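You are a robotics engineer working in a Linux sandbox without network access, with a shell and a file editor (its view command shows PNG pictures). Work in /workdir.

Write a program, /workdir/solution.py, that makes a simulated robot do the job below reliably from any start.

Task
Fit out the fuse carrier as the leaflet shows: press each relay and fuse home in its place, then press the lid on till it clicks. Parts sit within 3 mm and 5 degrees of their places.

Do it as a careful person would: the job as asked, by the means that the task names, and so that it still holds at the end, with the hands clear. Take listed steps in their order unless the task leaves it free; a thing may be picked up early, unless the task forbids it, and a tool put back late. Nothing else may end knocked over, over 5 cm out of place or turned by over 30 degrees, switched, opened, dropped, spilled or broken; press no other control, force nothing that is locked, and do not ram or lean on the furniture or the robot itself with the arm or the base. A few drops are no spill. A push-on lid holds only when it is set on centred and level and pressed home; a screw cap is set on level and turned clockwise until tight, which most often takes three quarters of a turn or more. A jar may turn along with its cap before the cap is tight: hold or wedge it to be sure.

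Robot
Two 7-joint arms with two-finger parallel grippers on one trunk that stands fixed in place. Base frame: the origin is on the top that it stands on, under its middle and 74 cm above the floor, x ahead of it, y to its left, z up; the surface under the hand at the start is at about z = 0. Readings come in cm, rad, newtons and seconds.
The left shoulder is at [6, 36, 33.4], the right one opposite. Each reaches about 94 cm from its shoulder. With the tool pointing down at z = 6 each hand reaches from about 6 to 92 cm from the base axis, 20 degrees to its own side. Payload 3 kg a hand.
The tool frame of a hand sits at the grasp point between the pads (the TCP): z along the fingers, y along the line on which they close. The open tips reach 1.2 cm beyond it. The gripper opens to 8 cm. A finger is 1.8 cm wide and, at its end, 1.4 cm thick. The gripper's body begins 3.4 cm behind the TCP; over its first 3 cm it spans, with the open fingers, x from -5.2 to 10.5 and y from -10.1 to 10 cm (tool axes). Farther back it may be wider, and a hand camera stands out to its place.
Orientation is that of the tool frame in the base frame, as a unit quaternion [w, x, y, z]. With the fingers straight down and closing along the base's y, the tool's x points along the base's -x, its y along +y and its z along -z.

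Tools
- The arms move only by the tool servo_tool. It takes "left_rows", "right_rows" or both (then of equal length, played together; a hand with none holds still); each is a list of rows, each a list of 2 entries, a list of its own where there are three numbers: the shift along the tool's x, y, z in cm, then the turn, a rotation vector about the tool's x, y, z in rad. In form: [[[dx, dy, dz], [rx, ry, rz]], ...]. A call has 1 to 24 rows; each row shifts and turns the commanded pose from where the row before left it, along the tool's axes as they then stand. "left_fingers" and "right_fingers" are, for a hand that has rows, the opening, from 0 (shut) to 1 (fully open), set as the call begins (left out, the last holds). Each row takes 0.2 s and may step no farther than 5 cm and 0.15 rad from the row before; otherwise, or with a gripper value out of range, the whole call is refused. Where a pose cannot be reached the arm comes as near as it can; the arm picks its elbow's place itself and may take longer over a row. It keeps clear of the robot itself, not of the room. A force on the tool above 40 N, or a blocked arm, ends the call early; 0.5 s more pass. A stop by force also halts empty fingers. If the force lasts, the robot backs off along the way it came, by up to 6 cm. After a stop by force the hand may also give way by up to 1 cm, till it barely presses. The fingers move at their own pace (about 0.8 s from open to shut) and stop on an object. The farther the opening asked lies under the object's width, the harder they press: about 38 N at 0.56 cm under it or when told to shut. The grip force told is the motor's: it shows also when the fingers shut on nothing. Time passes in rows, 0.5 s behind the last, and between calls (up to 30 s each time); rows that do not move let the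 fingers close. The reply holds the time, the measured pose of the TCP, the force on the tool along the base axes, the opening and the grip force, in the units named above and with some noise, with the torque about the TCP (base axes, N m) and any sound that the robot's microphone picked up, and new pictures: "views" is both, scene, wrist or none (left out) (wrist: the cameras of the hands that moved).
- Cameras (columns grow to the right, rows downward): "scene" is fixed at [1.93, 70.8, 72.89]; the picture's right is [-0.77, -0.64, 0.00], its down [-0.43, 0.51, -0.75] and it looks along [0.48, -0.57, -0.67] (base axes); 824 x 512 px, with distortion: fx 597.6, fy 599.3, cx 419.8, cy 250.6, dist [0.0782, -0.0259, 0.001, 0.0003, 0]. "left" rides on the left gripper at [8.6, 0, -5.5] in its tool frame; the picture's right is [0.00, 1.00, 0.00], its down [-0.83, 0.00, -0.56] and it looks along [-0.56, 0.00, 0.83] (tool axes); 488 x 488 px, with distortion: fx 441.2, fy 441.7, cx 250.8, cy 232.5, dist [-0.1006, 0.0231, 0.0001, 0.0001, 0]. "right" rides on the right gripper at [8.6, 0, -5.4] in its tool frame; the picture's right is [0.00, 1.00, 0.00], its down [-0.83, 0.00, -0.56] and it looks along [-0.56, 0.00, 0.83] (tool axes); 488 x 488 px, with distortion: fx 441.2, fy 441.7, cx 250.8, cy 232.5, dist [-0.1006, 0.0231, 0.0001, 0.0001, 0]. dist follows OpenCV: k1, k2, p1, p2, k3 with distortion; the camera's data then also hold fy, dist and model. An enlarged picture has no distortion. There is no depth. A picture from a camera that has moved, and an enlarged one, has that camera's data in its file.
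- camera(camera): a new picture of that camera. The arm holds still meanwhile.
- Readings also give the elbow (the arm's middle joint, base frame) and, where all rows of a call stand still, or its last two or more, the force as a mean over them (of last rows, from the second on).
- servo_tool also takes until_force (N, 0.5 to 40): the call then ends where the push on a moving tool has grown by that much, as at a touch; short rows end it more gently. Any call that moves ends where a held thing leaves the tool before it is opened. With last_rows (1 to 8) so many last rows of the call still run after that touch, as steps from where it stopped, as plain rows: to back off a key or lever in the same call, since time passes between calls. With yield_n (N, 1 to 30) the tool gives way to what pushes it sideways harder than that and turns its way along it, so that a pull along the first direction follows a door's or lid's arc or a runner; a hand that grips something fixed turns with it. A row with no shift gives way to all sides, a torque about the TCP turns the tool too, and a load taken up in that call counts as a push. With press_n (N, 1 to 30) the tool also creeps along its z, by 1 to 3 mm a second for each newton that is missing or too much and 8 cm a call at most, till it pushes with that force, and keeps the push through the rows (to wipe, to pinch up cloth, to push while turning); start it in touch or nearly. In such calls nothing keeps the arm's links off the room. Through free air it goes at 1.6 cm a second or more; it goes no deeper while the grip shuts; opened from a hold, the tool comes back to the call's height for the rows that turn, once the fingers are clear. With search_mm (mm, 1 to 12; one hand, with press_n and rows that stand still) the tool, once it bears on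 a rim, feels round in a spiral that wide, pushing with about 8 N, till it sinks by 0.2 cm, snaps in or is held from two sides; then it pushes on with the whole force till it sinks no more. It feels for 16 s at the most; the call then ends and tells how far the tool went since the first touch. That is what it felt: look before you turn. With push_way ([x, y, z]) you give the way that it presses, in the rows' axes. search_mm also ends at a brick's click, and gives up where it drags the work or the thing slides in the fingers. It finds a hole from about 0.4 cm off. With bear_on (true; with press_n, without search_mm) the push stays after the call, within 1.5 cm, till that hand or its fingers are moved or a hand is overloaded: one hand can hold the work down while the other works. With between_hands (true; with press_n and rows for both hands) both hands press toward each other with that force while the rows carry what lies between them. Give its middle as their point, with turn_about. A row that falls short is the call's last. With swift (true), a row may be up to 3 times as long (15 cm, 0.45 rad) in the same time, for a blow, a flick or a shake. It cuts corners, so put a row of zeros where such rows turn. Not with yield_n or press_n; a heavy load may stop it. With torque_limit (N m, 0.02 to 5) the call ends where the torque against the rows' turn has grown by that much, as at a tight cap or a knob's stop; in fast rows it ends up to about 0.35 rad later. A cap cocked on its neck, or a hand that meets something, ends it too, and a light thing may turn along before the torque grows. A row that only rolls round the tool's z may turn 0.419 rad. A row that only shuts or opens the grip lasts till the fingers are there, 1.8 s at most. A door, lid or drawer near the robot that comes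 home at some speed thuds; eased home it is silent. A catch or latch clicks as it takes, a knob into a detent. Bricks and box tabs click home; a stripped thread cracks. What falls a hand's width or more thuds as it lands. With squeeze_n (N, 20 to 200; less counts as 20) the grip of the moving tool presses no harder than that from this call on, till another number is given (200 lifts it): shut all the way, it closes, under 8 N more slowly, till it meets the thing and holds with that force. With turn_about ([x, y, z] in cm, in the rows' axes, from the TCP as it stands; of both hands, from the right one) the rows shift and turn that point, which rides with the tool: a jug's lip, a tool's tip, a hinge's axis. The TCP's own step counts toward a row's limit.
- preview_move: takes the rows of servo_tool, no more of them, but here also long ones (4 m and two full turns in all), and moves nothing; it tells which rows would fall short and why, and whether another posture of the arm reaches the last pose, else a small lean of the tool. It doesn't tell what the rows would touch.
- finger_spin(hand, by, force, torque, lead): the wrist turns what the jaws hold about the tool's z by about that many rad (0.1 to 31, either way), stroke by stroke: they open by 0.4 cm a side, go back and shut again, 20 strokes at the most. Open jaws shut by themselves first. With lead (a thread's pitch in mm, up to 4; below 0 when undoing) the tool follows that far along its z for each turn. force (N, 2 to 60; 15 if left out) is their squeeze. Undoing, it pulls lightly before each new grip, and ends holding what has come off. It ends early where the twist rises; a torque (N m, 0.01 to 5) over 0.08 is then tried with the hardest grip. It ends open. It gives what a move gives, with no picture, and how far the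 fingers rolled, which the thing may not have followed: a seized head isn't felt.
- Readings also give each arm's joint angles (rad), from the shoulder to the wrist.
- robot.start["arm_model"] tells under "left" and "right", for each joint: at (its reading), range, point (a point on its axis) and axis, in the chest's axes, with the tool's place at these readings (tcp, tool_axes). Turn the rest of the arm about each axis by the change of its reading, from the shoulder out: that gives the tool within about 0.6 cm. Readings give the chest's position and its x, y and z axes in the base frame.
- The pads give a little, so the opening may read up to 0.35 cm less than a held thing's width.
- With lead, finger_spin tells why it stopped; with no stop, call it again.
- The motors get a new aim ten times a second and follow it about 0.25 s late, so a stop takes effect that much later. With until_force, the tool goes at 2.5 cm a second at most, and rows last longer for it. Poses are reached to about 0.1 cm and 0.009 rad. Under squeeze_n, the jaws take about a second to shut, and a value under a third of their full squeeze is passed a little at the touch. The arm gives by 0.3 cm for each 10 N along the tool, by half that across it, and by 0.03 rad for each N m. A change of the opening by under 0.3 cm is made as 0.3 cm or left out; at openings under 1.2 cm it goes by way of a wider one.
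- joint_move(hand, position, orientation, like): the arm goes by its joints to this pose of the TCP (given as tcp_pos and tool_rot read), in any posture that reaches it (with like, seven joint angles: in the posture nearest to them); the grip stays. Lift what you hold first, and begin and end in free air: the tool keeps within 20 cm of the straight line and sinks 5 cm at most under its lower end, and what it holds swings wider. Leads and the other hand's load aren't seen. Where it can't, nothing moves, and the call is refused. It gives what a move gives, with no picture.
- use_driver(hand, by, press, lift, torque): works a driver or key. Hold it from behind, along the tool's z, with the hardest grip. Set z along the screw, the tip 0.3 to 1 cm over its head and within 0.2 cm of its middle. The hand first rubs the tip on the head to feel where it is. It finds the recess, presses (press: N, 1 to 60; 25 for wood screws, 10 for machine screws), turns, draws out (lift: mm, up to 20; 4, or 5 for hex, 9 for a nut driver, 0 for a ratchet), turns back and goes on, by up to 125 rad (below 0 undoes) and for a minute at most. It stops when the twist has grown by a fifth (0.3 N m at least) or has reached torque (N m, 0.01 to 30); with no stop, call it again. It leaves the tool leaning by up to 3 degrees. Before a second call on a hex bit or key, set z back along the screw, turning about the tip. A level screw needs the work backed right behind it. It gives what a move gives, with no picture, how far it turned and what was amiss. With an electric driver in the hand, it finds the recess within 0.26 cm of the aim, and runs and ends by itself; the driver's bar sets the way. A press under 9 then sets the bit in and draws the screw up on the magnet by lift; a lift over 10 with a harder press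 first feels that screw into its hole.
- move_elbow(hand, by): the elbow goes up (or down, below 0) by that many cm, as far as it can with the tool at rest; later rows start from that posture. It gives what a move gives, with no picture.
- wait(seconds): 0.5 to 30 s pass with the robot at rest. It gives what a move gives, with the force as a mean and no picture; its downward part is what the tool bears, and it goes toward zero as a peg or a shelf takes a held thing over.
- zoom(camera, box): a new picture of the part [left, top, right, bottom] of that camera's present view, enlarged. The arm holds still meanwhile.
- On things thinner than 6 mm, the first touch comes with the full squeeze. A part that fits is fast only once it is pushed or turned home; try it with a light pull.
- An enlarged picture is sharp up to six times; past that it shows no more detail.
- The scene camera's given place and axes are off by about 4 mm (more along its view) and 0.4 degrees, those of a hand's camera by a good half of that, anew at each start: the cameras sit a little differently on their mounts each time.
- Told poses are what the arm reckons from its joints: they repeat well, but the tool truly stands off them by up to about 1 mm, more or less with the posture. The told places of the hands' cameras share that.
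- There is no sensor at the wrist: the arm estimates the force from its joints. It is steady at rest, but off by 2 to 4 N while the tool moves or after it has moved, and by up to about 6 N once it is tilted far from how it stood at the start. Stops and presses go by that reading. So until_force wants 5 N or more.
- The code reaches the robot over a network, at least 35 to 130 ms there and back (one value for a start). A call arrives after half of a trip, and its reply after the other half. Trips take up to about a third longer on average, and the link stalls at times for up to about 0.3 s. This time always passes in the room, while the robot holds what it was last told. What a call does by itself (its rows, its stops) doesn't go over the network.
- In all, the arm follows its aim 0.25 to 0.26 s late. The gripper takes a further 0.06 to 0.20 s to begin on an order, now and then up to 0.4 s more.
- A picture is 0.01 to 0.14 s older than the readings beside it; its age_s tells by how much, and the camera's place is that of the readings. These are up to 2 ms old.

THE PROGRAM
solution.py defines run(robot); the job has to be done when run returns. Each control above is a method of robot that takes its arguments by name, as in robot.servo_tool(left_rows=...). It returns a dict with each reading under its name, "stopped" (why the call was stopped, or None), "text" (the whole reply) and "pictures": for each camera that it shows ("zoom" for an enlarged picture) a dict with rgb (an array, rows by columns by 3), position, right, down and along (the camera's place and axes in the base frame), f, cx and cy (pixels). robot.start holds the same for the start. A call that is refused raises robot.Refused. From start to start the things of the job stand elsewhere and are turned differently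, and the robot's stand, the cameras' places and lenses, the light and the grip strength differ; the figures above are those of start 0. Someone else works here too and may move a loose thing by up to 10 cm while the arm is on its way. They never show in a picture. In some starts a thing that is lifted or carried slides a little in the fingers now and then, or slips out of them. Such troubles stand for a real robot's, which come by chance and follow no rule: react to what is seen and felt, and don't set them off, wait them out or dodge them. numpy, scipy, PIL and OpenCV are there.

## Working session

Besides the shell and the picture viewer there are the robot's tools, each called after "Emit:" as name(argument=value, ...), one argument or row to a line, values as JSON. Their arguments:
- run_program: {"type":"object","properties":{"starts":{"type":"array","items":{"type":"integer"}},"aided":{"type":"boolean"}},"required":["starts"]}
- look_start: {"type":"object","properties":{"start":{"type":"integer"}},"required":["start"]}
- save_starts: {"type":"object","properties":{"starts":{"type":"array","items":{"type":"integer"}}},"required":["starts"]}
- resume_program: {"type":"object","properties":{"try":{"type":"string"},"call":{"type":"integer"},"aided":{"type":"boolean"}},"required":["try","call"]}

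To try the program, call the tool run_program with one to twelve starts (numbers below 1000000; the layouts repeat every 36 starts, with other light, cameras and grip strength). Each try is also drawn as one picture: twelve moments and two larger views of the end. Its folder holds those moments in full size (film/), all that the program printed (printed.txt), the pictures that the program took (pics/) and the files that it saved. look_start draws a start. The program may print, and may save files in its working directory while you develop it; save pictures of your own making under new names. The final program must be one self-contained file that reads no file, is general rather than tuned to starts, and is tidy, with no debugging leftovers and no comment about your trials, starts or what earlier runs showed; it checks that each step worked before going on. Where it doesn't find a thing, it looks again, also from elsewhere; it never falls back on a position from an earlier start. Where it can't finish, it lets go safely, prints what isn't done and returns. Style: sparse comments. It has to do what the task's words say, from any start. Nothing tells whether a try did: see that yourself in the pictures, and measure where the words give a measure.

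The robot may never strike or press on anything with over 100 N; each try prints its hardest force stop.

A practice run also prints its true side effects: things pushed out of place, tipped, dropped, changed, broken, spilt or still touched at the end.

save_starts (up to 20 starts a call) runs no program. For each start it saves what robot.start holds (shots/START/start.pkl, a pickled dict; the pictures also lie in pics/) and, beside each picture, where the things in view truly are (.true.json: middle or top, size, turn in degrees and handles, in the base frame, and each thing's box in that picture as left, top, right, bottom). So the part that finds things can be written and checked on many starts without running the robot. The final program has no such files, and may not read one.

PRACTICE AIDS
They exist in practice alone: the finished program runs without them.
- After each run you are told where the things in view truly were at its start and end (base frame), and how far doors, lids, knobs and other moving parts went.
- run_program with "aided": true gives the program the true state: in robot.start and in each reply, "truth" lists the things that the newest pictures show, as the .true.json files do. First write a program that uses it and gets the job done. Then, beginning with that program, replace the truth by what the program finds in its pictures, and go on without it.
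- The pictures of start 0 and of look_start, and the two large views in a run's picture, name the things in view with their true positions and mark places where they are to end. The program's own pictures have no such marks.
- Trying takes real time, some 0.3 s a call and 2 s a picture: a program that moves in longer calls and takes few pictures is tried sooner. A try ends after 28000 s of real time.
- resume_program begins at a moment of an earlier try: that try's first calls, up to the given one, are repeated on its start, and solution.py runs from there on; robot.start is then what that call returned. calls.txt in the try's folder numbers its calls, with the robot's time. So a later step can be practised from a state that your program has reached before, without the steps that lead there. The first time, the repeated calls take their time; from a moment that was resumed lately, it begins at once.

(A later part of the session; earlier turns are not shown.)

```bash
cd /workdir && cat src/j_job.py
```

```text
# ---------------------------------------------------------------- the job

LID_GRIP = 1.55
PATIENCE = 4000


class Job(Planner):
    """Picks, hands over and presses in each part, then closes the lid."""

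    def __init__(self, robot):
        super().__init__(robot)
        self.exits = {}
        self.width = 0.0
        self.lid_home, self.closed = None, False

    # ------------------------------------------------------------ holding

    def hold(self, hand, grasp, points):
        """Notes that the hand holds a thing at that pose in its tool frame, whose outline the points give."""
        self.holder, self.grasp = hand, grasp
        self.load = {other: np.zeros((0, 4)) for other in HANDS}
        if hand:
            self.load[hand] = np.c_[apply(grasp, points), np.full(len(points), 0.3)]

    def let_go(self, gap):
        hand = self.holder
        self.hold(None, None, ())
        self.fingers(hand, gap)

    def held_pose(self):
        return self.tool(self.holder) @ self.grasp

    def check_grip(self, name, width):
        """Notices when the thing has left the fingers."""
        if self.gap(self.holder) < 0.45 * width:
            self.hold(None, None, ())
            raise Setback(f'the {name} has slipped out')

    def measure_held(self, part):
        """Looks how the part sits between the fingers; tells whether it could be made out."""
        hand = self.holder
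        self.call('wait', seconds=0.5)
        self.check_grip(part.name, self.width)
        part.leads = [self.held_pose()[:3, 3] * [1, 1, 0] + Z]
        view = self.look(hand, apply(self.held_pose(), 0.5 * part.middle), 3.0)
        grasp, rating = part.in_hand(view, self.tool(hand), self.grasp)
        report('held', self, part, view, self.tool(hand) @ grasp, rating)  #DBG
        if rating > 0.35:
            self.hold(hand, grasp, part.corners)
        return rating > 0.35

    def way_out(self, hand, way, point):
        """Notes that the hand has to go along that way, till level with the point, before it travels."""
        self.exits[hand] = way, way @ point

    def back_out(self):
        for hand in list(self.exits):
            (way, end), T = self.exits.pop(hand), self.tool(hand)
            self.glide(hand, pose(way * max(end - way @ T[:3, 3], 0)) @ T)

    def approach(self, hand, above, goal, skip=()):
        try:
            self.travel(hand, above, steps_between(above, goal, 3), skip)
        except Setback:
            self.failures.append((hand, goal))
            raise

    def go_down(self, hand, goal, newtons=10):
        """A guarded straight move in among things; tells whether it arrived."""
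        start = self.tool(hand)[:3, 3]
        if hand not in self.exits:
            self.way_out(hand, unit(start - goal[:3, 3]), start)
        if not self.can_reach(hand, goal):
            self.failures.append((hand, goal))
            raise Setback(f'the {hand} arm cannot get there')
        self.line(hand, goal, step=1.5, until_force=newtons)
        return gap_between(self.tool(hand), goal)[0] < 0.35

    def grip(self, hand, width, opening, name):
        """Shuts the fingers on a thing of that width."""
        if abs(self.fingers(hand, 0) - width + 0.08) > 0.3:
            self.fingers(hand, opening)
            raise Setback(f'the {hand} hand did not close squarely on the {name}')

    # ------------------------------------------------------------ loose parts

    def close_in(self, part, plan, planner):
        """Brings a hand over the loose part, then looks and plans again till the plan holds; returns that plan."""
        for _ in range(3):
            if plan is None:
                raise Setback(f'the {part.name} cannot be reached')
            hand = plan.hand
            self.park(OTHER[hand])
            self.fingers(hand, plan.opening)
            self.approach(hand, plan.back, plan.goal, [part.name])
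            self.look_again(hand, part)
            plan = planner(part, [hand]) or planner(part)
            if plan and plan.hand == hand and np.less(gap_between(self.tool(hand), plan.back), (3.5, 25)).all():
                self.glide(hand, plan.back, gap=plan.opening)
                self.failures.append((hand, plan.goal))
                return plan
        raise Setback(f'found no steady way to the {part.name}')

    def pick_up(self, part):
        """Takes the loose part, or drags it into the open where it cannot be taken."""
        pick = self.plan_pick(part)
        drag = self.plan_drag(part) if pick is None or pick.cost > 8 else None
        if drag and (pick is None or drag.cost + 2.5 < pick.cost):
            return self.drag(part, self.close_in(part, drag, self.plan_drag))
        pick = self.close_in(part, pick, self.plan_pick)
        hand = pick.hand
        if not self.go_down(hand, pick.goal):
            raise Setback(f'the fingers met something on the way to the {part.name}')
        grasp = part.squared(inv(self.tool(hand)) @ part.pose)
        self.grip(hand, pick.width, pick.opening, part.name)
        self.hold(hand, grasp, part.corners)
        self.width = pick.width
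        self.note(part, None, part.leads)
        self.things[part.name] = []

    def look_again(self, hand, part):
        """Measures the part once more from close by, together with the earlier view."""
        view = self.look(hand, part.leads[0], 3.3, skip=[part.name])
        before = part.pose
        if part.shape.score(view, before[None])[1][0] < 2.5:
            return
        T, rating = part.settle([view], before, near(before, 0.4, 5))
        report('again', self, part, view, T, rating)  #DBG
        if rating < LIKELY - 0.1 or gap_between(before @ pose(part.middle), T @ pose(part.middle))[0] > 0.8:
            raise Setback(f'the {part.name} is not where it was')
        if part.room(T, self.supports()) > 0.6 and abs(apply(T, part.corners)[:, 2].min()) < 0.5:
            T, rating = part.settle([view], T, part.lying(part.levelled(T)), pins=0)
        else:
            both = part.settle([view, part.view], T, near(T, 0.5, 15))[0]
            T, rating = part.settle([view], both, near(both, 0.3, 2), pins=0)
        report('again2', self, part, view, T, rating)  #DBG
        self.note(part, T)

    def drag(self, part, plan):
        """Slides the part along the bench under the shut fingertips."""
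        hand, goal = plan.hand, plan.goal
        self.go_down(hand, pose((plan.back - goal)[:3, 3] / 14) @ goal)
        self.press(hand, 6, 5)
        if not -0.7 < self.tool(hand)[2, 3] - goal[2, 3] < 0.45:
            raise Setback(f'the fingers did not land on the {part.name}')
        end = pose(plan.move) @ self.tool(hand)
        if not self.can_reach(hand, end):
            raise Setback(f'the {hand} arm cannot drag the {part.name} that way')
        self.way_out(hand, Z, plan.back[:3, 3])
        self.note(part, None, [part.leads[0] + plan.move, part.leads[0]])
        self.line(hand, end, step=0.45, **self.pushing(hand, 6))

    def put_down(self, part):
        """Lays the held part on a free patch of the bench."""
        hand = self.holder
        goal = self.plan_put_down(hand, part)
        if goal is None:
            raise Setback(f'found no room to lay the {part.name} down')
        self.park(OTHER[hand])
        self.approach(hand, shift(z=7) @ goal, goal)
        self.check_grip(part.name, self.width)
        self.go_down(hand, goal, 7)
        self.note(part, None, [apply(self.held_pose(), part.middle)])
        self.let_go(self.gap(hand) + 1.5)

    # ------------------------------------------------------------ from hand to hand

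    def hand_over(self, part, taker):
        """The other hand takes the part from above its top."""
        giver, hand = self.holder, OTHER[self.holder]
        meeting, posture = self.plan_meeting(giver, part, taker)
        if meeting is None:
            return self.put_down(part)
        self.failures.append((giver, meeting @ inv(self.grasp)))
        self.travel(giver, meeting @ inv(self.grasp), like=posture)
        self.measure_held(part)
        for _ in range(3):
            taker = self.takeover(giver, part, inv(self.grasp), self.width, {})
            if taker is None:
                return self.put_down(part)
            goal = self.held_pose() @ taker.pose
            self.fingers(hand, taker.opening)
            self.approach(hand, goal @ shift(z=-7), goal)
            self.call('wait', seconds=0.5)
            self.check_grip(part.name, self.width)
            view = self.look(hand, apply(self.held_pose(), part.middle), 3.0)
            grasp, rating = part.in_hand(view, self.tool(giver), self.grasp, 0.2)
            report('offer', self, part, view, self.tool(giver) @ grasp, rating)  #DBG
            if rating < 0.35:
                raise Setback(f'the {hand} camera cannot make out the {part.name}')
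            if np.less(gap_between(grasp, self.grasp), (0.35, 4)).all():
                break
            self.hold(giver, part.squared(grasp), part.corners)
        else:
            raise Setback(f'the {part.name} does not keep still')
        T = self.tool(giver) @ grasp
        self.glide(hand, T @ taker.pose @ shift(z=-6))
        if not self.go_down(hand, T @ taker.pose):
            raise Setback(f'the {hand} hand met something on the way to the {part.name}')
        self.grip(hand, taker.width, taker.opening, part.name)
        self.failures.pop()
        self.let_go(self.width + 1.4)
        self.hold(hand, part.squared(inv(self.tool(hand)) @ T), part.corners)
        self.width, self.exits = taker.width, {}
        return self.way_out(giver, -self.tool(giver)[:3, 2], apply(self.tool(giver), -7 * Z))

    # ------------------------------------------------------------ into the carrier

    def read_carrier(self, hand):
        """Measures the carrier anew with this hand's camera; returns the view."""
        view = self.look(hand, skip=['carrier'])
        if self.holder == hand:
            view.screens += self.held.solids(self.held_pose())
        T = CARRIER_WORDS.match(view, self.carrier, 0.6, 0.06, (0,))[1]
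        T, count = CARRIER_WORDS.read(view, T, near(self.carrier, (0.3, 0.3, 0.12), (0.25, 0.25, 0.6)))
        print('   carrier', hand, count, T[:3, 3], np.degrees(rotvec(T)))  #DBG
        if count >= 2 and gap_between(T, self.carrier)[0] < 0.8:
            self.note_carrier(T)
        return view

    def insert(self, part):
        """Sets the held part into its socket, presses it in and lets go."""
        hand = self.holder
        self.park(OTHER[hand])
        goal = self.socket(part) @ inv(self.grasp)
        self.approach(hand, shift(z=4.8) @ goal, goal)
        if not self.measure_held(part):
            raise Setback(f'the {part.name} cannot be made out in the hand')
        self.read_carrier(hand)
        if self.seating_cost(hand, part, inv(self.grasp), self.width) is None:
            raise Setback(f'the {part.name} has slid in the fingers')
        seat = self.socket(part)
        goal = seat @ inv(self.grasp)
        self.way_out(hand, Z, goal[:3, 3] + 4.8 * Z)
        self.glide(hand, shift(z=4.3) @ goal)
        if not self.can_reach(hand, goal):
            self.failures.append((hand, goal))
            raise Setback(f'the {hand} arm cannot reach the socket')
        self.creep(hand, shift(z=part.pins + 0.3) @ goal)
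        heard = self.press(hand, 8, 8)
        if self.held_pose()[2, 3] - seat[2, 3] > 0.8:
            heard += self.press(hand, 10, 4, search_mm=5)
        self.check_grip(part.name, self.width)
        if not -0.3 < self.held_pose()[2, 3] - seat[2, 3] < 0.8:
            raise Setback(f'the {part.name} did not find its socket')
        heard += self.press(hand, 28, 6)
        self.note(part, seat)
        self.let_go(self.gap(hand) + 0.4)
        self.back_out()
        part.seated = self.looks_socketed(hand, part) and 'snap' in heard

    def press_home(self, part):
        """Presses on the top of the socketed part with shut fingers, and checks by feel and by sight that it is home."""
        hand, goal = self.plan_push(apply(self.socket(part), (0, 0, part.height + TIP)))
        self.park(OTHER[hand])
        self.fingers(hand, 0)
        self.approach(hand, shift(z=5) @ goal, goal, [part.name])
        if not self.looks_socketed(hand, part):
            raise Setback(f'the {part.name} is not in its socket')
        goal[:2, 3] = apply(part.pose, part.height * Z)[:2]
        self.way_out(hand, Z, goal[:3, 3] + 5 * Z)
        self.creep(hand, shift(z=1.1) @ goal)
        self.press(hand, 28, 12)
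        if self.tool(hand)[2, 3] - goal[2, 3] > 0.25:
            self.line(hand, shift(z=-0.3) @ self.tool(hand), step=0.1)
        proud = self.tool(hand)[2, 3] - goal[2, 3]
        print('   proud', round(proud, 2))  #DBG
        self.back_out()
        part.seated = self.looks_socketed(hand, part) and abs(proud) < 0.27

    def looks_socketed(self, hand, part):
        view = self.look(hand, apply(self.socket(part), part.middle), 3.0, skip=[part.name])
        T, rating = part.in_socket(view, self.socket(part))
        report('seated', self, part, view, T, rating)  #DBG
        self.note(part, T if rating > 0.35 else None, [T[:3, 3]])
        return self.socketed(part)

    def pass_on(self, part):
        """Takes the held part a step on: into its socket, into the other hand, or back onto the bench."""
        self.measure_held(part)
        if self.seating_cost(self.holder, part, inv(self.grasp), self.width) is not None:
            return self.insert(part)
        taker = self.takeover(self.holder, part, inv(self.grasp), self.width, {})
        return self.hand_over(part, taker) if taker else self.put_down(part)

    def fit(self, part):
        """Works on the part till it is home."""
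        self.failures, self.held, misses, pushes = [], part, 0, 0
        for _ in range(48):
            try:
                self.back_out()
                snapshot(self)  #DBG
                if part.seated or self.state['time_s'] > PATIENCE:
                    break
                if self.holder:
                    self.put_down(part) if misses > 3 else self.pass_on(part)
                    continue
                if pushes > 2 or not self.socketed(part):
                    self.find(part)
                pushes, misses = pushes + 1 if pushes < 3 and self.socketed(part) else 0, 0
                self.press_home(part) if pushes else self.pick_up(part)
            except Setback as setback:
                print(f'Trying again: {setback}')
                misses += 1
        if not part.seated:
            raise DeadEnd(f'the {part.name} could not be fitted')

    # ------------------------------------------------------------ the lid

    def find_lid(self):
        """Measures where the lid lies now."""
        self.sights, places = [], [np.array([x, y, LID_TOP]) for x, y in SEARCH]
        last = self.carrier[:3, 3] if self.lid is None else self.lid[:3, 3]
        places = [last] + sorted(places, key=lambda place: np.linalg.norm(place - last))
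        for tries in range(len(places) + 4):
            close = self.lid is not None and tries % 3 < 2
            hand = self.watch(self.lid[:3, 3], 30) if close else self.watch(places.pop(0) if places else last, 48)
            if hand:
                view = self.look(hand, skip=['lid'])
                self.check_lid(view)
                if self.lid is not None and self.read_lid(view):
                    return
        raise DeadEnd('the lid was not found')

    def read_lid(self, view):
        T = LID_WORDS.match(view, self.lid, 1.0, 0.08, np.arange(-3, 3.1))[1]
        view.screens += lid_solids(T)[1:]
        T, count = LID_WORDS.read(view, T, near(self.lid, (1, 1, 0.15), (0.4, 0.4, 4)))
        print('   lid', count, T[:3, 3], np.degrees(rotvec(T)))  #DBG
        if count >= 4:
            self.note_lid(T)
        return count >= 4

    def plan_lid(self):
        """The hand, its pose in the lid's frame, and where the lid belongs in the carrier's frame."""
        best = np.inf, None
        for hand, side, way, pitch in itertools.product(HANDS, (90, 270), (0, 180), (0, -15, 15, 30)):
            grip = hand_down((0, 0, LID_GRIP + 0.015 * abs(pitch)), side, pitch)
            home = flat(0, 0, way, LID_TOP - LID_SKIRT)
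            cost = 0.06 * abs(pitch) + 0.005 * gap_between(self.lid, self.carrier @ home)[1]
            for goal in (self.lid @ grip, self.carrier @ home @ grip):
                gap = hand_clearance(np.array([shift(z=z) @ goal for z in (0, 3, 7)]), hand_balls(3), self.scenery(['lid'])).min()
                strain = self.strain(hand, shift(z=7) @ goal, goal, 3, ['lid']) if gap > 0.5 else None
                cost += np.inf if strain is None else strain + crowding(0.5 * gap) + self.shyness(hand, goal)
            best = min(best, (cost, (hand, grip, home)), key=lambda choice: choice[0])
        if best[1] is None:
            raise Setback('the lid cannot be reached')
        return best[1]

    def check_parts(self, hand, above):
        """Looks from above whether all parts are still home, and measures the carrier with this arm."""
        self.park(OTHER[hand])
        self.fingers(hand, 0)
        self.travel(hand, above)
        self.call('wait', seconds=0.5)
        view = self.read_carrier(hand)
        for part in self.parts:
            view.screens = [s for s in self.solids(hand, [part.name, 'carrier'])[1:] if view.covers(s)]
            score, area = part.shape.score(view, self.socket(part)[None])
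            print('   still', part.name, score, area)  #DBG
            if area > 1.5 and score < 0.3 * area:
                part.seated = self.looks_socketed(hand, part)
        return all(part.seated for part in self.parts)

    def take_lid(self):
        """Lifts the lid by its handle, once all parts are seen to be home."""
        self.find_lid()
        hand, grip, self.lid_home = self.plan_lid()
        if not self.check_parts(hand, shift(z=9) @ self.carrier @ self.lid_home @ grip):
            return
        self.fingers(hand, 3)
        self.approach(hand, shift(z=8) @ self.lid @ grip, self.lid @ grip, ['lid'])
        self.call('wait', seconds=0.5)
        if not self.read_lid(self.look(hand, skip=['lid'])):
            raise Setback('the lid is not where it was')
        goal = self.lid @ grip
        self.glide(hand, shift(z=7) @ goal)
        self.failures.append((hand, goal))
        if not self.go_down(hand, goal):
            raise Setback('the fingers met something on the way to the lid')
        self.grip(hand, 1.22, 3, 'handle of the lid')
        outline = [(x, y, z) for x in (-5.5, 0, 5.5) for y in np.linspace(-7.9, 7.9, 5) for z in (-LID_TOP, -2, 0)]
        self.hold(hand, inv(self.tool(hand)) @ self.lid, outline)
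        self.width, self.things['lid'] = 1.22, []

    def put_lid_back(self):
        hand, goal = self.holder, self.lid @ inv(self.grasp)
        self.approach(hand, shift(z=7) @ goal, goal)
        self.go_down(hand, goal, 7)
        self.note_lid(self.lid)
        self.let_go(3)

    def measure_lid(self):
        """Looks how the lid hangs in the fingers."""
        hand = self.holder
        self.call('wait', seconds=0.5)
        self.check_grip('lid', self.width)
        view, T = self.look(hand), self.held_pose()
        view.screens = hand_solids(self.tool(hand), self.gap(hand))[:4]
        T = LID_WORDS.match(view, T, 1.0, 0.06, (0,))[1]
        T, count = LID_WORDS.read(view, T, near(self.held_pose(), (0.1, 0.5, 0.2), (3, 0.7, 0.7)))
        print('   lid held', count, (inv(self.held_pose()) @ T)[:3, 3], np.degrees(rotvec(inv(self.held_pose()) @ T)))  #DBG
        if count >= 2:
            self.grasp = inv(self.tool(hand)) @ T

    def press_lid(self):
        """Sets the held lid on the carrier and presses till it clicks."""
        hand, home = self.holder, self.carrier @ self.lid_home
        goal = home @ inv(self.grasp)
        self.approach(hand, shift(z=6.5) @ goal, goal)
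        self.measure_lid()
        goal = home @ inv(self.grasp)
        self.way_out(hand, Z, goal[:3, 3] + 6.5 * Z)
        self.creep(hand, shift(z=5) @ goal)
        self.go_down(hand, shift(z=LID_SKIRT + 0.3) @ goal)
        self.creep(hand, shift(z=LID_SKIRT + 0.3) @ goal)
        heard = self.press(hand, 8, 8)
        if self.tool(hand)[2, 3] - goal[2, 3] > 0.6:
            heard += self.press(hand, 10, 4, search_mm=6)
        if self.tool(hand)[2, 3] - goal[2, 3] > 0.6:
            raise Setback('the lid did not go down over the carrier')
        heard += self.press(hand, 30, 8)
        if 'snap' not in heard:
            raise Setback('the lid did not click')
        self.closed = True
        self.let_go(3)
        self.note_lid(home)

    def close(self):
        """Fits whatever part is not home, then works on the lid till it has clicked."""
        misses = 0
        for _ in range(16):
            for part in self.parts:
                if not part.seated:
                    self.fit(part)
                    self.failures = []
            try:
                self.back_out()
                snapshot(self)  #DBG
                if self.closed:
                    return
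                if self.holder:
                    self.put_lid_back() if misses > 2 else self.press_lid()
                else:
                    misses, self.held = 0, None
                    self.take_lid()
            except Setback as setback:
                print(f'Trying again: {setback}')
                misses += 1

    def finish(self):
        """Leaves both hands empty and clear."""
        steps = [self.back_out] + 3 * [self.unload] + [self.back_out] + [lambda hand=hand: self.park(hand) for hand in HANDS]
        for step in steps:
            try:
                step()
            except Setback as setback:
                print(setback)

    def unload(self):
        if self.holder:
            self.put_down(self.held) if self.held else self.put_lid_back()


def run(robot):
    job = Job(robot)
    try:
        job.survey()
        job.close()
    except (Setback, DeadEnd) as trouble:
        print(f'Giving up: {trouble}')
    job.finish()
    undone = [part.name for part in job.parts if not part.seated] + ([] if job.closed else ['lid'])
    print('Not fitted: ' + ', '.join(undone) if undone else 'All parts are home and the lid has clicked shut.')
```

```bash
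cd /workdir && cat src/d_vision.py
```

```text
# ---------------------------------------------------------------- pictures

WOOD = np.array([1.21, 1.0, 0.75])
# hue, its tolerance, and the saturation from which a pixel counts
HUES = {'red': (1, 8, 0.33), 'orange': (18.5, 6, 0.44), 'yellow': (46.5, 7, 0.52), 'green': (133, 28, 0.27),
        'blue': (222, 11, 0.37), 'brass': (44, 12, 0.45), 'wood': (32.5, 6, 0.25)}


def ramp(x, zero, one):
    return np.clip((x - zero) / (one - zero), 0, 1)


def white_balance(rgb):
    """Channel gains that give the bench its usual colour."""
    pixels = rgb.reshape(-1, 3)[::5].astype(float) + 1
    r, g, b = pixels.T
    bench = pixels[(r > 1.06 * g) & (g > 1.1 * b) & (r > 50) & (r < 245)]
    return WOOD / np.median(bench / bench[:, 1:2], 0) if len(bench) > 3000 else None


def camera_pose(picture):
    axes = np.c_[picture['right'], picture['down'], picture['along']]
    return pose(picture['position'], Rotation.from_matrix(axes).as_matrix())


class View:
    """A picture without distortion, the pose of its camera (x right, y down, z along), and what may block its sight."""

    def __init__(self, picture, mount=BASE, gains=1.0):
        self.pose = camera_pose(picture) @ mount
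        self.screens = []
        self.f, self.centre = picture['f'], np.array([picture['cx'], picture['cy']])
        self.rgb = cv2.GaussianBlur((picture['rgb'] * gains).astype(np.float32), (0, 0), 0.8)
        self.size = np.array(self.rgb.shape[1::-1])
        self.maps = {}

    @property
    def eye(self):
        return self.pose[:3, 3]

    def project(self, points):
        local = apply(inv(self.pose), points)
        return self.f * local[..., :2] / np.maximum(local[..., 2:], 0.1) + self.centre

    def inside(self, pixels, border=1):
        return ((pixels > border) & (pixels < self.size - 1 - border)).all(-1)

    def covers(self, solid):
        """Whether some of the solid may be in the picture."""
        T, half, radius = solid
        local, size = apply(inv(self.pose), inv(T)[:3, 3]), np.linalg.norm(half) + radius
        axis = unit(np.r_[self.size / 2 - self.centre, self.f])
        depth = local @ axis
        return depth > -size and np.linalg.norm(local - depth * axis) < 1.3 * size + 0.71 * self.size[0] / self.f * max(depth, 0)

    def shows(self, points, border=1):
        return self.inside(self.project(points), border) & ~hidden(points, self.eye, self.screens)

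    def at_height(self, pixels, z):
        flat_rays = (np.asarray(pixels, float) - self.centre) / self.f
        rays = flat_rays @ self.pose[:3, :2].T + self.pose[:3, 2]
        return self.eye + rays * ((z - self.eye[2]) / np.minimum(rays[..., 2], -0.05))[..., None]

    def scale(self, point):
        """Pixels per cm at that point."""
        return self.f / np.linalg.norm(point - self.eye)

    @staticmethod
    def sample(image, pixels):
        grid = np.asarray(pixels, np.float32)
        found = cv2.remap(image, grid.reshape(-1, grid.shape[-2], 2), None, cv2.INTER_LINEAR,
                          borderMode=cv2.BORDER_REPLICATE)
        return found.reshape(grid.shape[:-1] + image.shape[2:])

    def brightness(self):
        """How bright the bench is in this picture."""
        bench = self.rgb[..., 0][self.likeness('wood') > 0.7]
        return np.percentile(bench, 60) if len(bench) > 5000 else 140.0

    def strange(self):
        """Which pixels show neither the bench nor a known thing."""
        pixels = np.stack(np.meshgrid(*(np.arange(1, n, 3) for n in self.size)), -1)
        free = ~hidden(self.at_height(pixels, 0.1), self.eye, self.screens)
        return (self.likeness('wood') < 0.3) & (cv2.resize(free.astype(np.uint8), self.rgb.shape[1::-1]) > 0)

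    def patches(self, mask, width, area):
        """Centres of the mask's patches that are at least that wide and large (in cm) and no larger than a relay, the largest first."""
        scale = self.scale(self.at_height(self.size / 2, 1.5))
        mask = cv2.morphologyEx(mask.astype(np.uint8), cv2.MORPH_CLOSE, np.ones((1 + 2 * int(scale * 0.1),) * 2))
        mask = cv2.morphologyEx(mask, cv2.MORPH_OPEN, cv2.getStructuringElement(cv2.MORPH_ELLIPSE, (max(3, int(scale * width) | 1),) * 2))
        _, _, stats, centres = cv2.connectedComponentsWithStats(mask)
        areas = [stat[4] / self.scale(self.at_height(centre, 1.5)) ** 2 for stat, centre in zip(stats[1:], centres[1:])]
        return [centres[1 + i] for i in np.argsort(areas)[::-1] if area < areas[i] < 24]

    def likeness(self, material):
        """For each pixel, from 0 to 1, how well it fits the material."""
        if material not in self.maps:
            hue, saturation, value = cv2.split(cv2.cvtColor(self.rgb + 2, cv2.COLOR_RGB2HSV))
            if material in HUES:
                middle, width, least = HUES[material]
                fit = (ramp(np.abs((hue - middle + 180) % 360 - 180), 1.5 * width, 0.6 * width)
                       * ramp(saturation, least - 0.07, least + 0.07) * ramp(value, 15, 30))
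            elif material == 'black':
                fit = ramp(value, 90, 55) * ramp(saturation, 0.45, 0.3)
            elif material == 'grey':
                value *= 140 / self.brightness()
                fit = ramp(saturation, 0.27, 0.17) * np.interp(value, (32, 55, 100, 195, 240), (0, 0.5, 1, 1, 0.3))
            elif material == 'paper':
                fit = ramp(saturation, 0.28, 0.2) * ramp(value, 80, 110) * ramp(self.rgb[..., 0] - self.rgb[..., 2], 0, 5)
            else:
                fit = ramp(saturation, 0.33, 0.22) * ramp(value, 70, 105)
            self.maps[material] = fit.astype(np.float32)
        return self.maps[material]


def hidden(points, eye, solids):
    """Which points the solids screen from the eye."""
    screened = np.zeros(points.shape[:-1], bool)
    for T, half, radius in solids:
        start = apply(T, points)
        step = 1 / (apply(T, eye) - start + 1e-9)
        a, b = (-half - 0.75 * radius - start) * step, (half + 0.75 * radius - start) * step
        screened |= np.maximum(largest(np.minimum(a, b)), 0) < np.minimum(-largest(-np.maximum(a, b)), 1)
    return screened


def find_mount(view, tool, gap):
    """How far the camera sits off its told place, from the seams between the black pads and the white fingers."""
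    seam = np.r_[np.linspace((0.88, 0.925, 0.8), (0.88, 0.925, -0.2), 12),
                 np.linspace((0.5, 0.76, -0.55), (-0.6, 0.76, -0.55), 12)] + Y * gap / 2
    local = apply(inv(view.pose) @ tool, np.r_[seam, seam * [1, -1, 1]])
    outward, white = np.sign(local[:, :1]) * [1, 0], ramp(view.rgb.min(2), 50, 150)
    best = np.zeros(3)
    for span, reach in ((0.9, 7), (0.24, 3), (0.09, 1.5)):
        guesses = best + np.array(list(itertools.product(np.linspace(-span, span, 13), repeat=3)))
        moved = local - guesses[:, None]
        pixels = view.f * moved[..., :2] / moved[..., 2:] + view.centre
        contrast = (view.sample(white, pixels + reach * outward) - view.sample(white, pixels - reach * outward)).mean(1)
        best = guesses[contrast > 0.97 * contrast.max()].mean(0)
    return best


# ---------------------------------------------------------------- fitting shapes to pictures

def spaced(a, b, pitch):
    n = max(1, int(np.linalg.norm(np.subtract(b, a)) / pitch))
    return np.linspace(a, b, 2 * n + 1)[1::2]


class Shape:
    """Rounded boxes and flat plates, kept as samples of their edges and faces."""

    def __init__(self, boxes, plates=(), pitch=0.2):
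        self.solids, edges, faces = [], [], []
        for material, low, high, radius in boxes:
            middle, half = np.add(low, high) / 2, np.subtract(high, low) / 2
            for i, j, k in ((0, 1, 2), (1, 2, 0), (2, 0, 1)):
                along, u, v = BASE[i, :3], BASE[j, :3], BASE[k, :3]
                for n, m in itertools.product((u, -u), (v, -v)):
                    centre, reach = middle + (n + m) * (half - radius), along * (half[i] - radius)
                    edges += [(p, along, n, m, n + m, radius, material) for p in spaced(centre - reach, centre + reach, pitch)]
                spots = [a + b for a in spaced(-u * half, u * half, 2 * pitch) for b in spaced(-v * half, v * half, 2 * pitch)]
                faces += [(middle + n * half + p, n * 4 * half[j] * half[k] / len(spots), material)
                          for n in (along, -along) for p in spots]
            self.solids.append(block(BASE, middle - half + 0.3 * radius + 0.02, middle + half - 0.3 * radius - 0.02))
        for material, corners, radius in plates:
            corners = np.array(corners, float)
            middle, area = corners.mean(0), np.cross(corners, np.roll(corners, -1, 0)).sum(0) / 2
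            for a, b in zip(corners, np.roll(corners, -1, 0)):
                out = unit(np.cross(b - a, area))
                edges += [(p - radius * out, unit(b - a), area, -area, out, radius, material) for p in spaced(a, b, pitch)]
            faces += [((middle + p) / 2 + 0.01 * unit(n), n / len(corners), material) for n in (area, -area) for p in corners]
            half = np.maximum(np.ptp(corners, axis=0) / 2 - 0.12, 0)
            self.solids.append(block(BASE, middle - half - 0.002, middle + half + 0.002))
        self.edges = [np.array(column) for column in zip(*edges)]
        self.faces = [np.array(column) for column in zip(*faces)]

    def score(self, view, poses):
        """For each pose, the visible area in cm2 that has the right colour less the rest, and all visible area."""
        points, areas, materials = self.faces
        R, t = poses[:, :3, :3], poses[:, None, :3, 3]
        eyes = (view.eye - t) @ R
        world = points @ R.swapaxes(1, 2) + t
        pixels = view.project(world)
        sight = eyes - points
        weight = np.maximum((sight * areas).sum(-1), 0) / np.linalg.norm(sight, axis=-1) ** 3
        weight *= np.median((eyes ** 2).sum(-1)) * view.inside(pixels)
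        weight *= ~hidden(np.broadcast_to(points, sight.shape), eyes, self.solids) & ~hidden(world, view.eye, view.screens)
        fit = np.zeros(weight.shape)
        for material in set(materials):
            fit[:, materials == material] = view.sample(view.likeness(material), pixels[:, materials == material])
        return (weight * (2 * fit - 1)).sum(1), weight.sum(1)

    def outline(self, view, T):
        """The visible edge samples: points, outward directions, materials, and which are creases."""
        points, along, n, m, out, radius, materials = self.edges
        eye = apply(inv(T), view.eye)
        sight = eye - points
        facing = ((n * sight).sum(1) > 0).astype(int) + ((m * sight).sum(1) > 0)
        side = unit(np.cross(along, sight))
        side *= np.sign((side * out).sum(1) + 1e-9)[:, None]
        points = points + radius[:, None] * np.where(facing[:, None] == 2, unit(out), side)
        keep = (facing > 0) & ~hidden(points, eye, self.solids)
        keep &= view.shows(apply(T, points + 0.05 * side), 4)
        return points[keep], along[keep], side[keep], materials[keep], facing[keep] == 2

    def matches(self, view, T, reach):
        """For visible edge samples: points, picture normals, where the edge is found, and how clearly."""
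        points, along, side, materials, crease = self.outline(view, T)
        if not len(points):
            return points, np.zeros((0, 2)), np.zeros((0, 2)), np.zeros(0)
        pixels = view.project(apply(T, points))
        tangent = unit(view.project(apply(T, points + 0.01 * along)) - pixels)
        normal = tangent[:, ::-1] * [1, -1]
        normal *= np.sign(((view.project(apply(T, points + 0.01 * side)) - pixels) * normal).sum(1))[:, None]
        scale = view.scale(T[:3, 3])
        step = max(scale * min(reach / 8, 0.025), 0.7)
        n = int(reach * scale / step) + 7
        offsets = np.arange(-n, n + 1) * step
        grid = (pixels[:, None, None] + offsets[:, None] * normal[:, None, None]
                + np.linspace(-0.06, 0.06, 5)[:, None, None] * scale * tangent[:, None, None])
        colour = np.sqrt(view.sample(view.rgb, grid).mean(1) + 10)
        slope = np.linalg.norm(colour[:, 7:-5] - colour[:, 5:-7], axis=-1)
        fit = np.zeros(colour.shape[:2])
        for material in set(materials):
            fit[materials == material] = view.sample(view.likeness(material), grid[materials == material]).mean(1)
        fit = (fit[:, :-2] + fit[:, 1:-1] + fit[:, 2:]) / 3
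        inner, outer = fit[:, 1:-9], fit[:, 9:-1]
        typical = np.where(crease[:, None], 0.6 * inner * outer, (0.1 + 0.9 * inner) * (1 - 0.65 * outer))
        response = np.tanh(slope / 1.2) * typical * np.exp(-0.5 * (offsets[6:-6] / (reach * scale)) ** 2)
        response[:, 1:-1] *= (slope[:, 1:-1] >= slope[:, :-2]) & (slope[:, 1:-1] >= slope[:, 2:])
        best = response[:, 1:-1].argmax(1) + 1
        a, b, c = (slope[np.arange(len(best)), best + i] for i in (-1, 0, 1))
        found = offsets[6 + best] + step * np.clip(0.5 * (a - c) / np.minimum(a - 2 * b + c, -1e-6), -1, 1)
        return points, normal, pixels + found[:, None] * normal, response[np.arange(len(best)), best]

    def fit(self, views, T, prior, reaches=(0.5, 0.35, 0.25, 0.15, 0.1, 0.07)):
        """Moves the pose T onto the edges in the views; prior(T) gives further residuals in sigmas."""
        support = 0.0
        for reach in reaches:
            found = [self.matches(view, T, reach) for view in views]
            clarity = np.concatenate([f[3] for f in found])

            def misses(pose_):
                return np.concatenate([((view.project(apply(pose_, points)) - target) * normal).sum(1) / view.scale(T[:3, 3])
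                                       for view, (points, normal, target, _) in zip(views, found)])

            for _ in range(3):
                miss, belief = misses(T), prior(T)
                weight = np.sqrt(clarity / (1 + (3 * miss / reach) ** 2) ** 2) / (0.6 * reach)
                trials = [nudged(T, d) for d in np.eye(6) * 1e-4]
                J = np.array([np.r_[weight * (misses(trial) - miss), prior(trial) - belief] for trial in trials]).T / 1e-4
                T = nudged(T, -np.linalg.solve(J.T @ J + np.diag([1, 1, 1, 9, 9, 9]), J.T @ np.r_[weight * miss, belief]))
            support = (clarity * np.exp(-0.5 * (misses(T) / 0.04) ** 2)).sum() / max(len(clarity), 20)
        return T, support


def near(reference, cm, degrees):
    """A prior that holds a pose near the reference, with sigmas along and about the reference's axes."""
    sigmas = np.r_[np.broadcast_to(cm, 3), np.radians(np.broadcast_to(degrees, 3))]
    back = inv(reference)

    def prior(T):
        D = back @ T
        return np.r_[D[:3, 3], cv2.Rodrigues(D[:3, :3])[0].ravel()] / sigmas
    return prior
```

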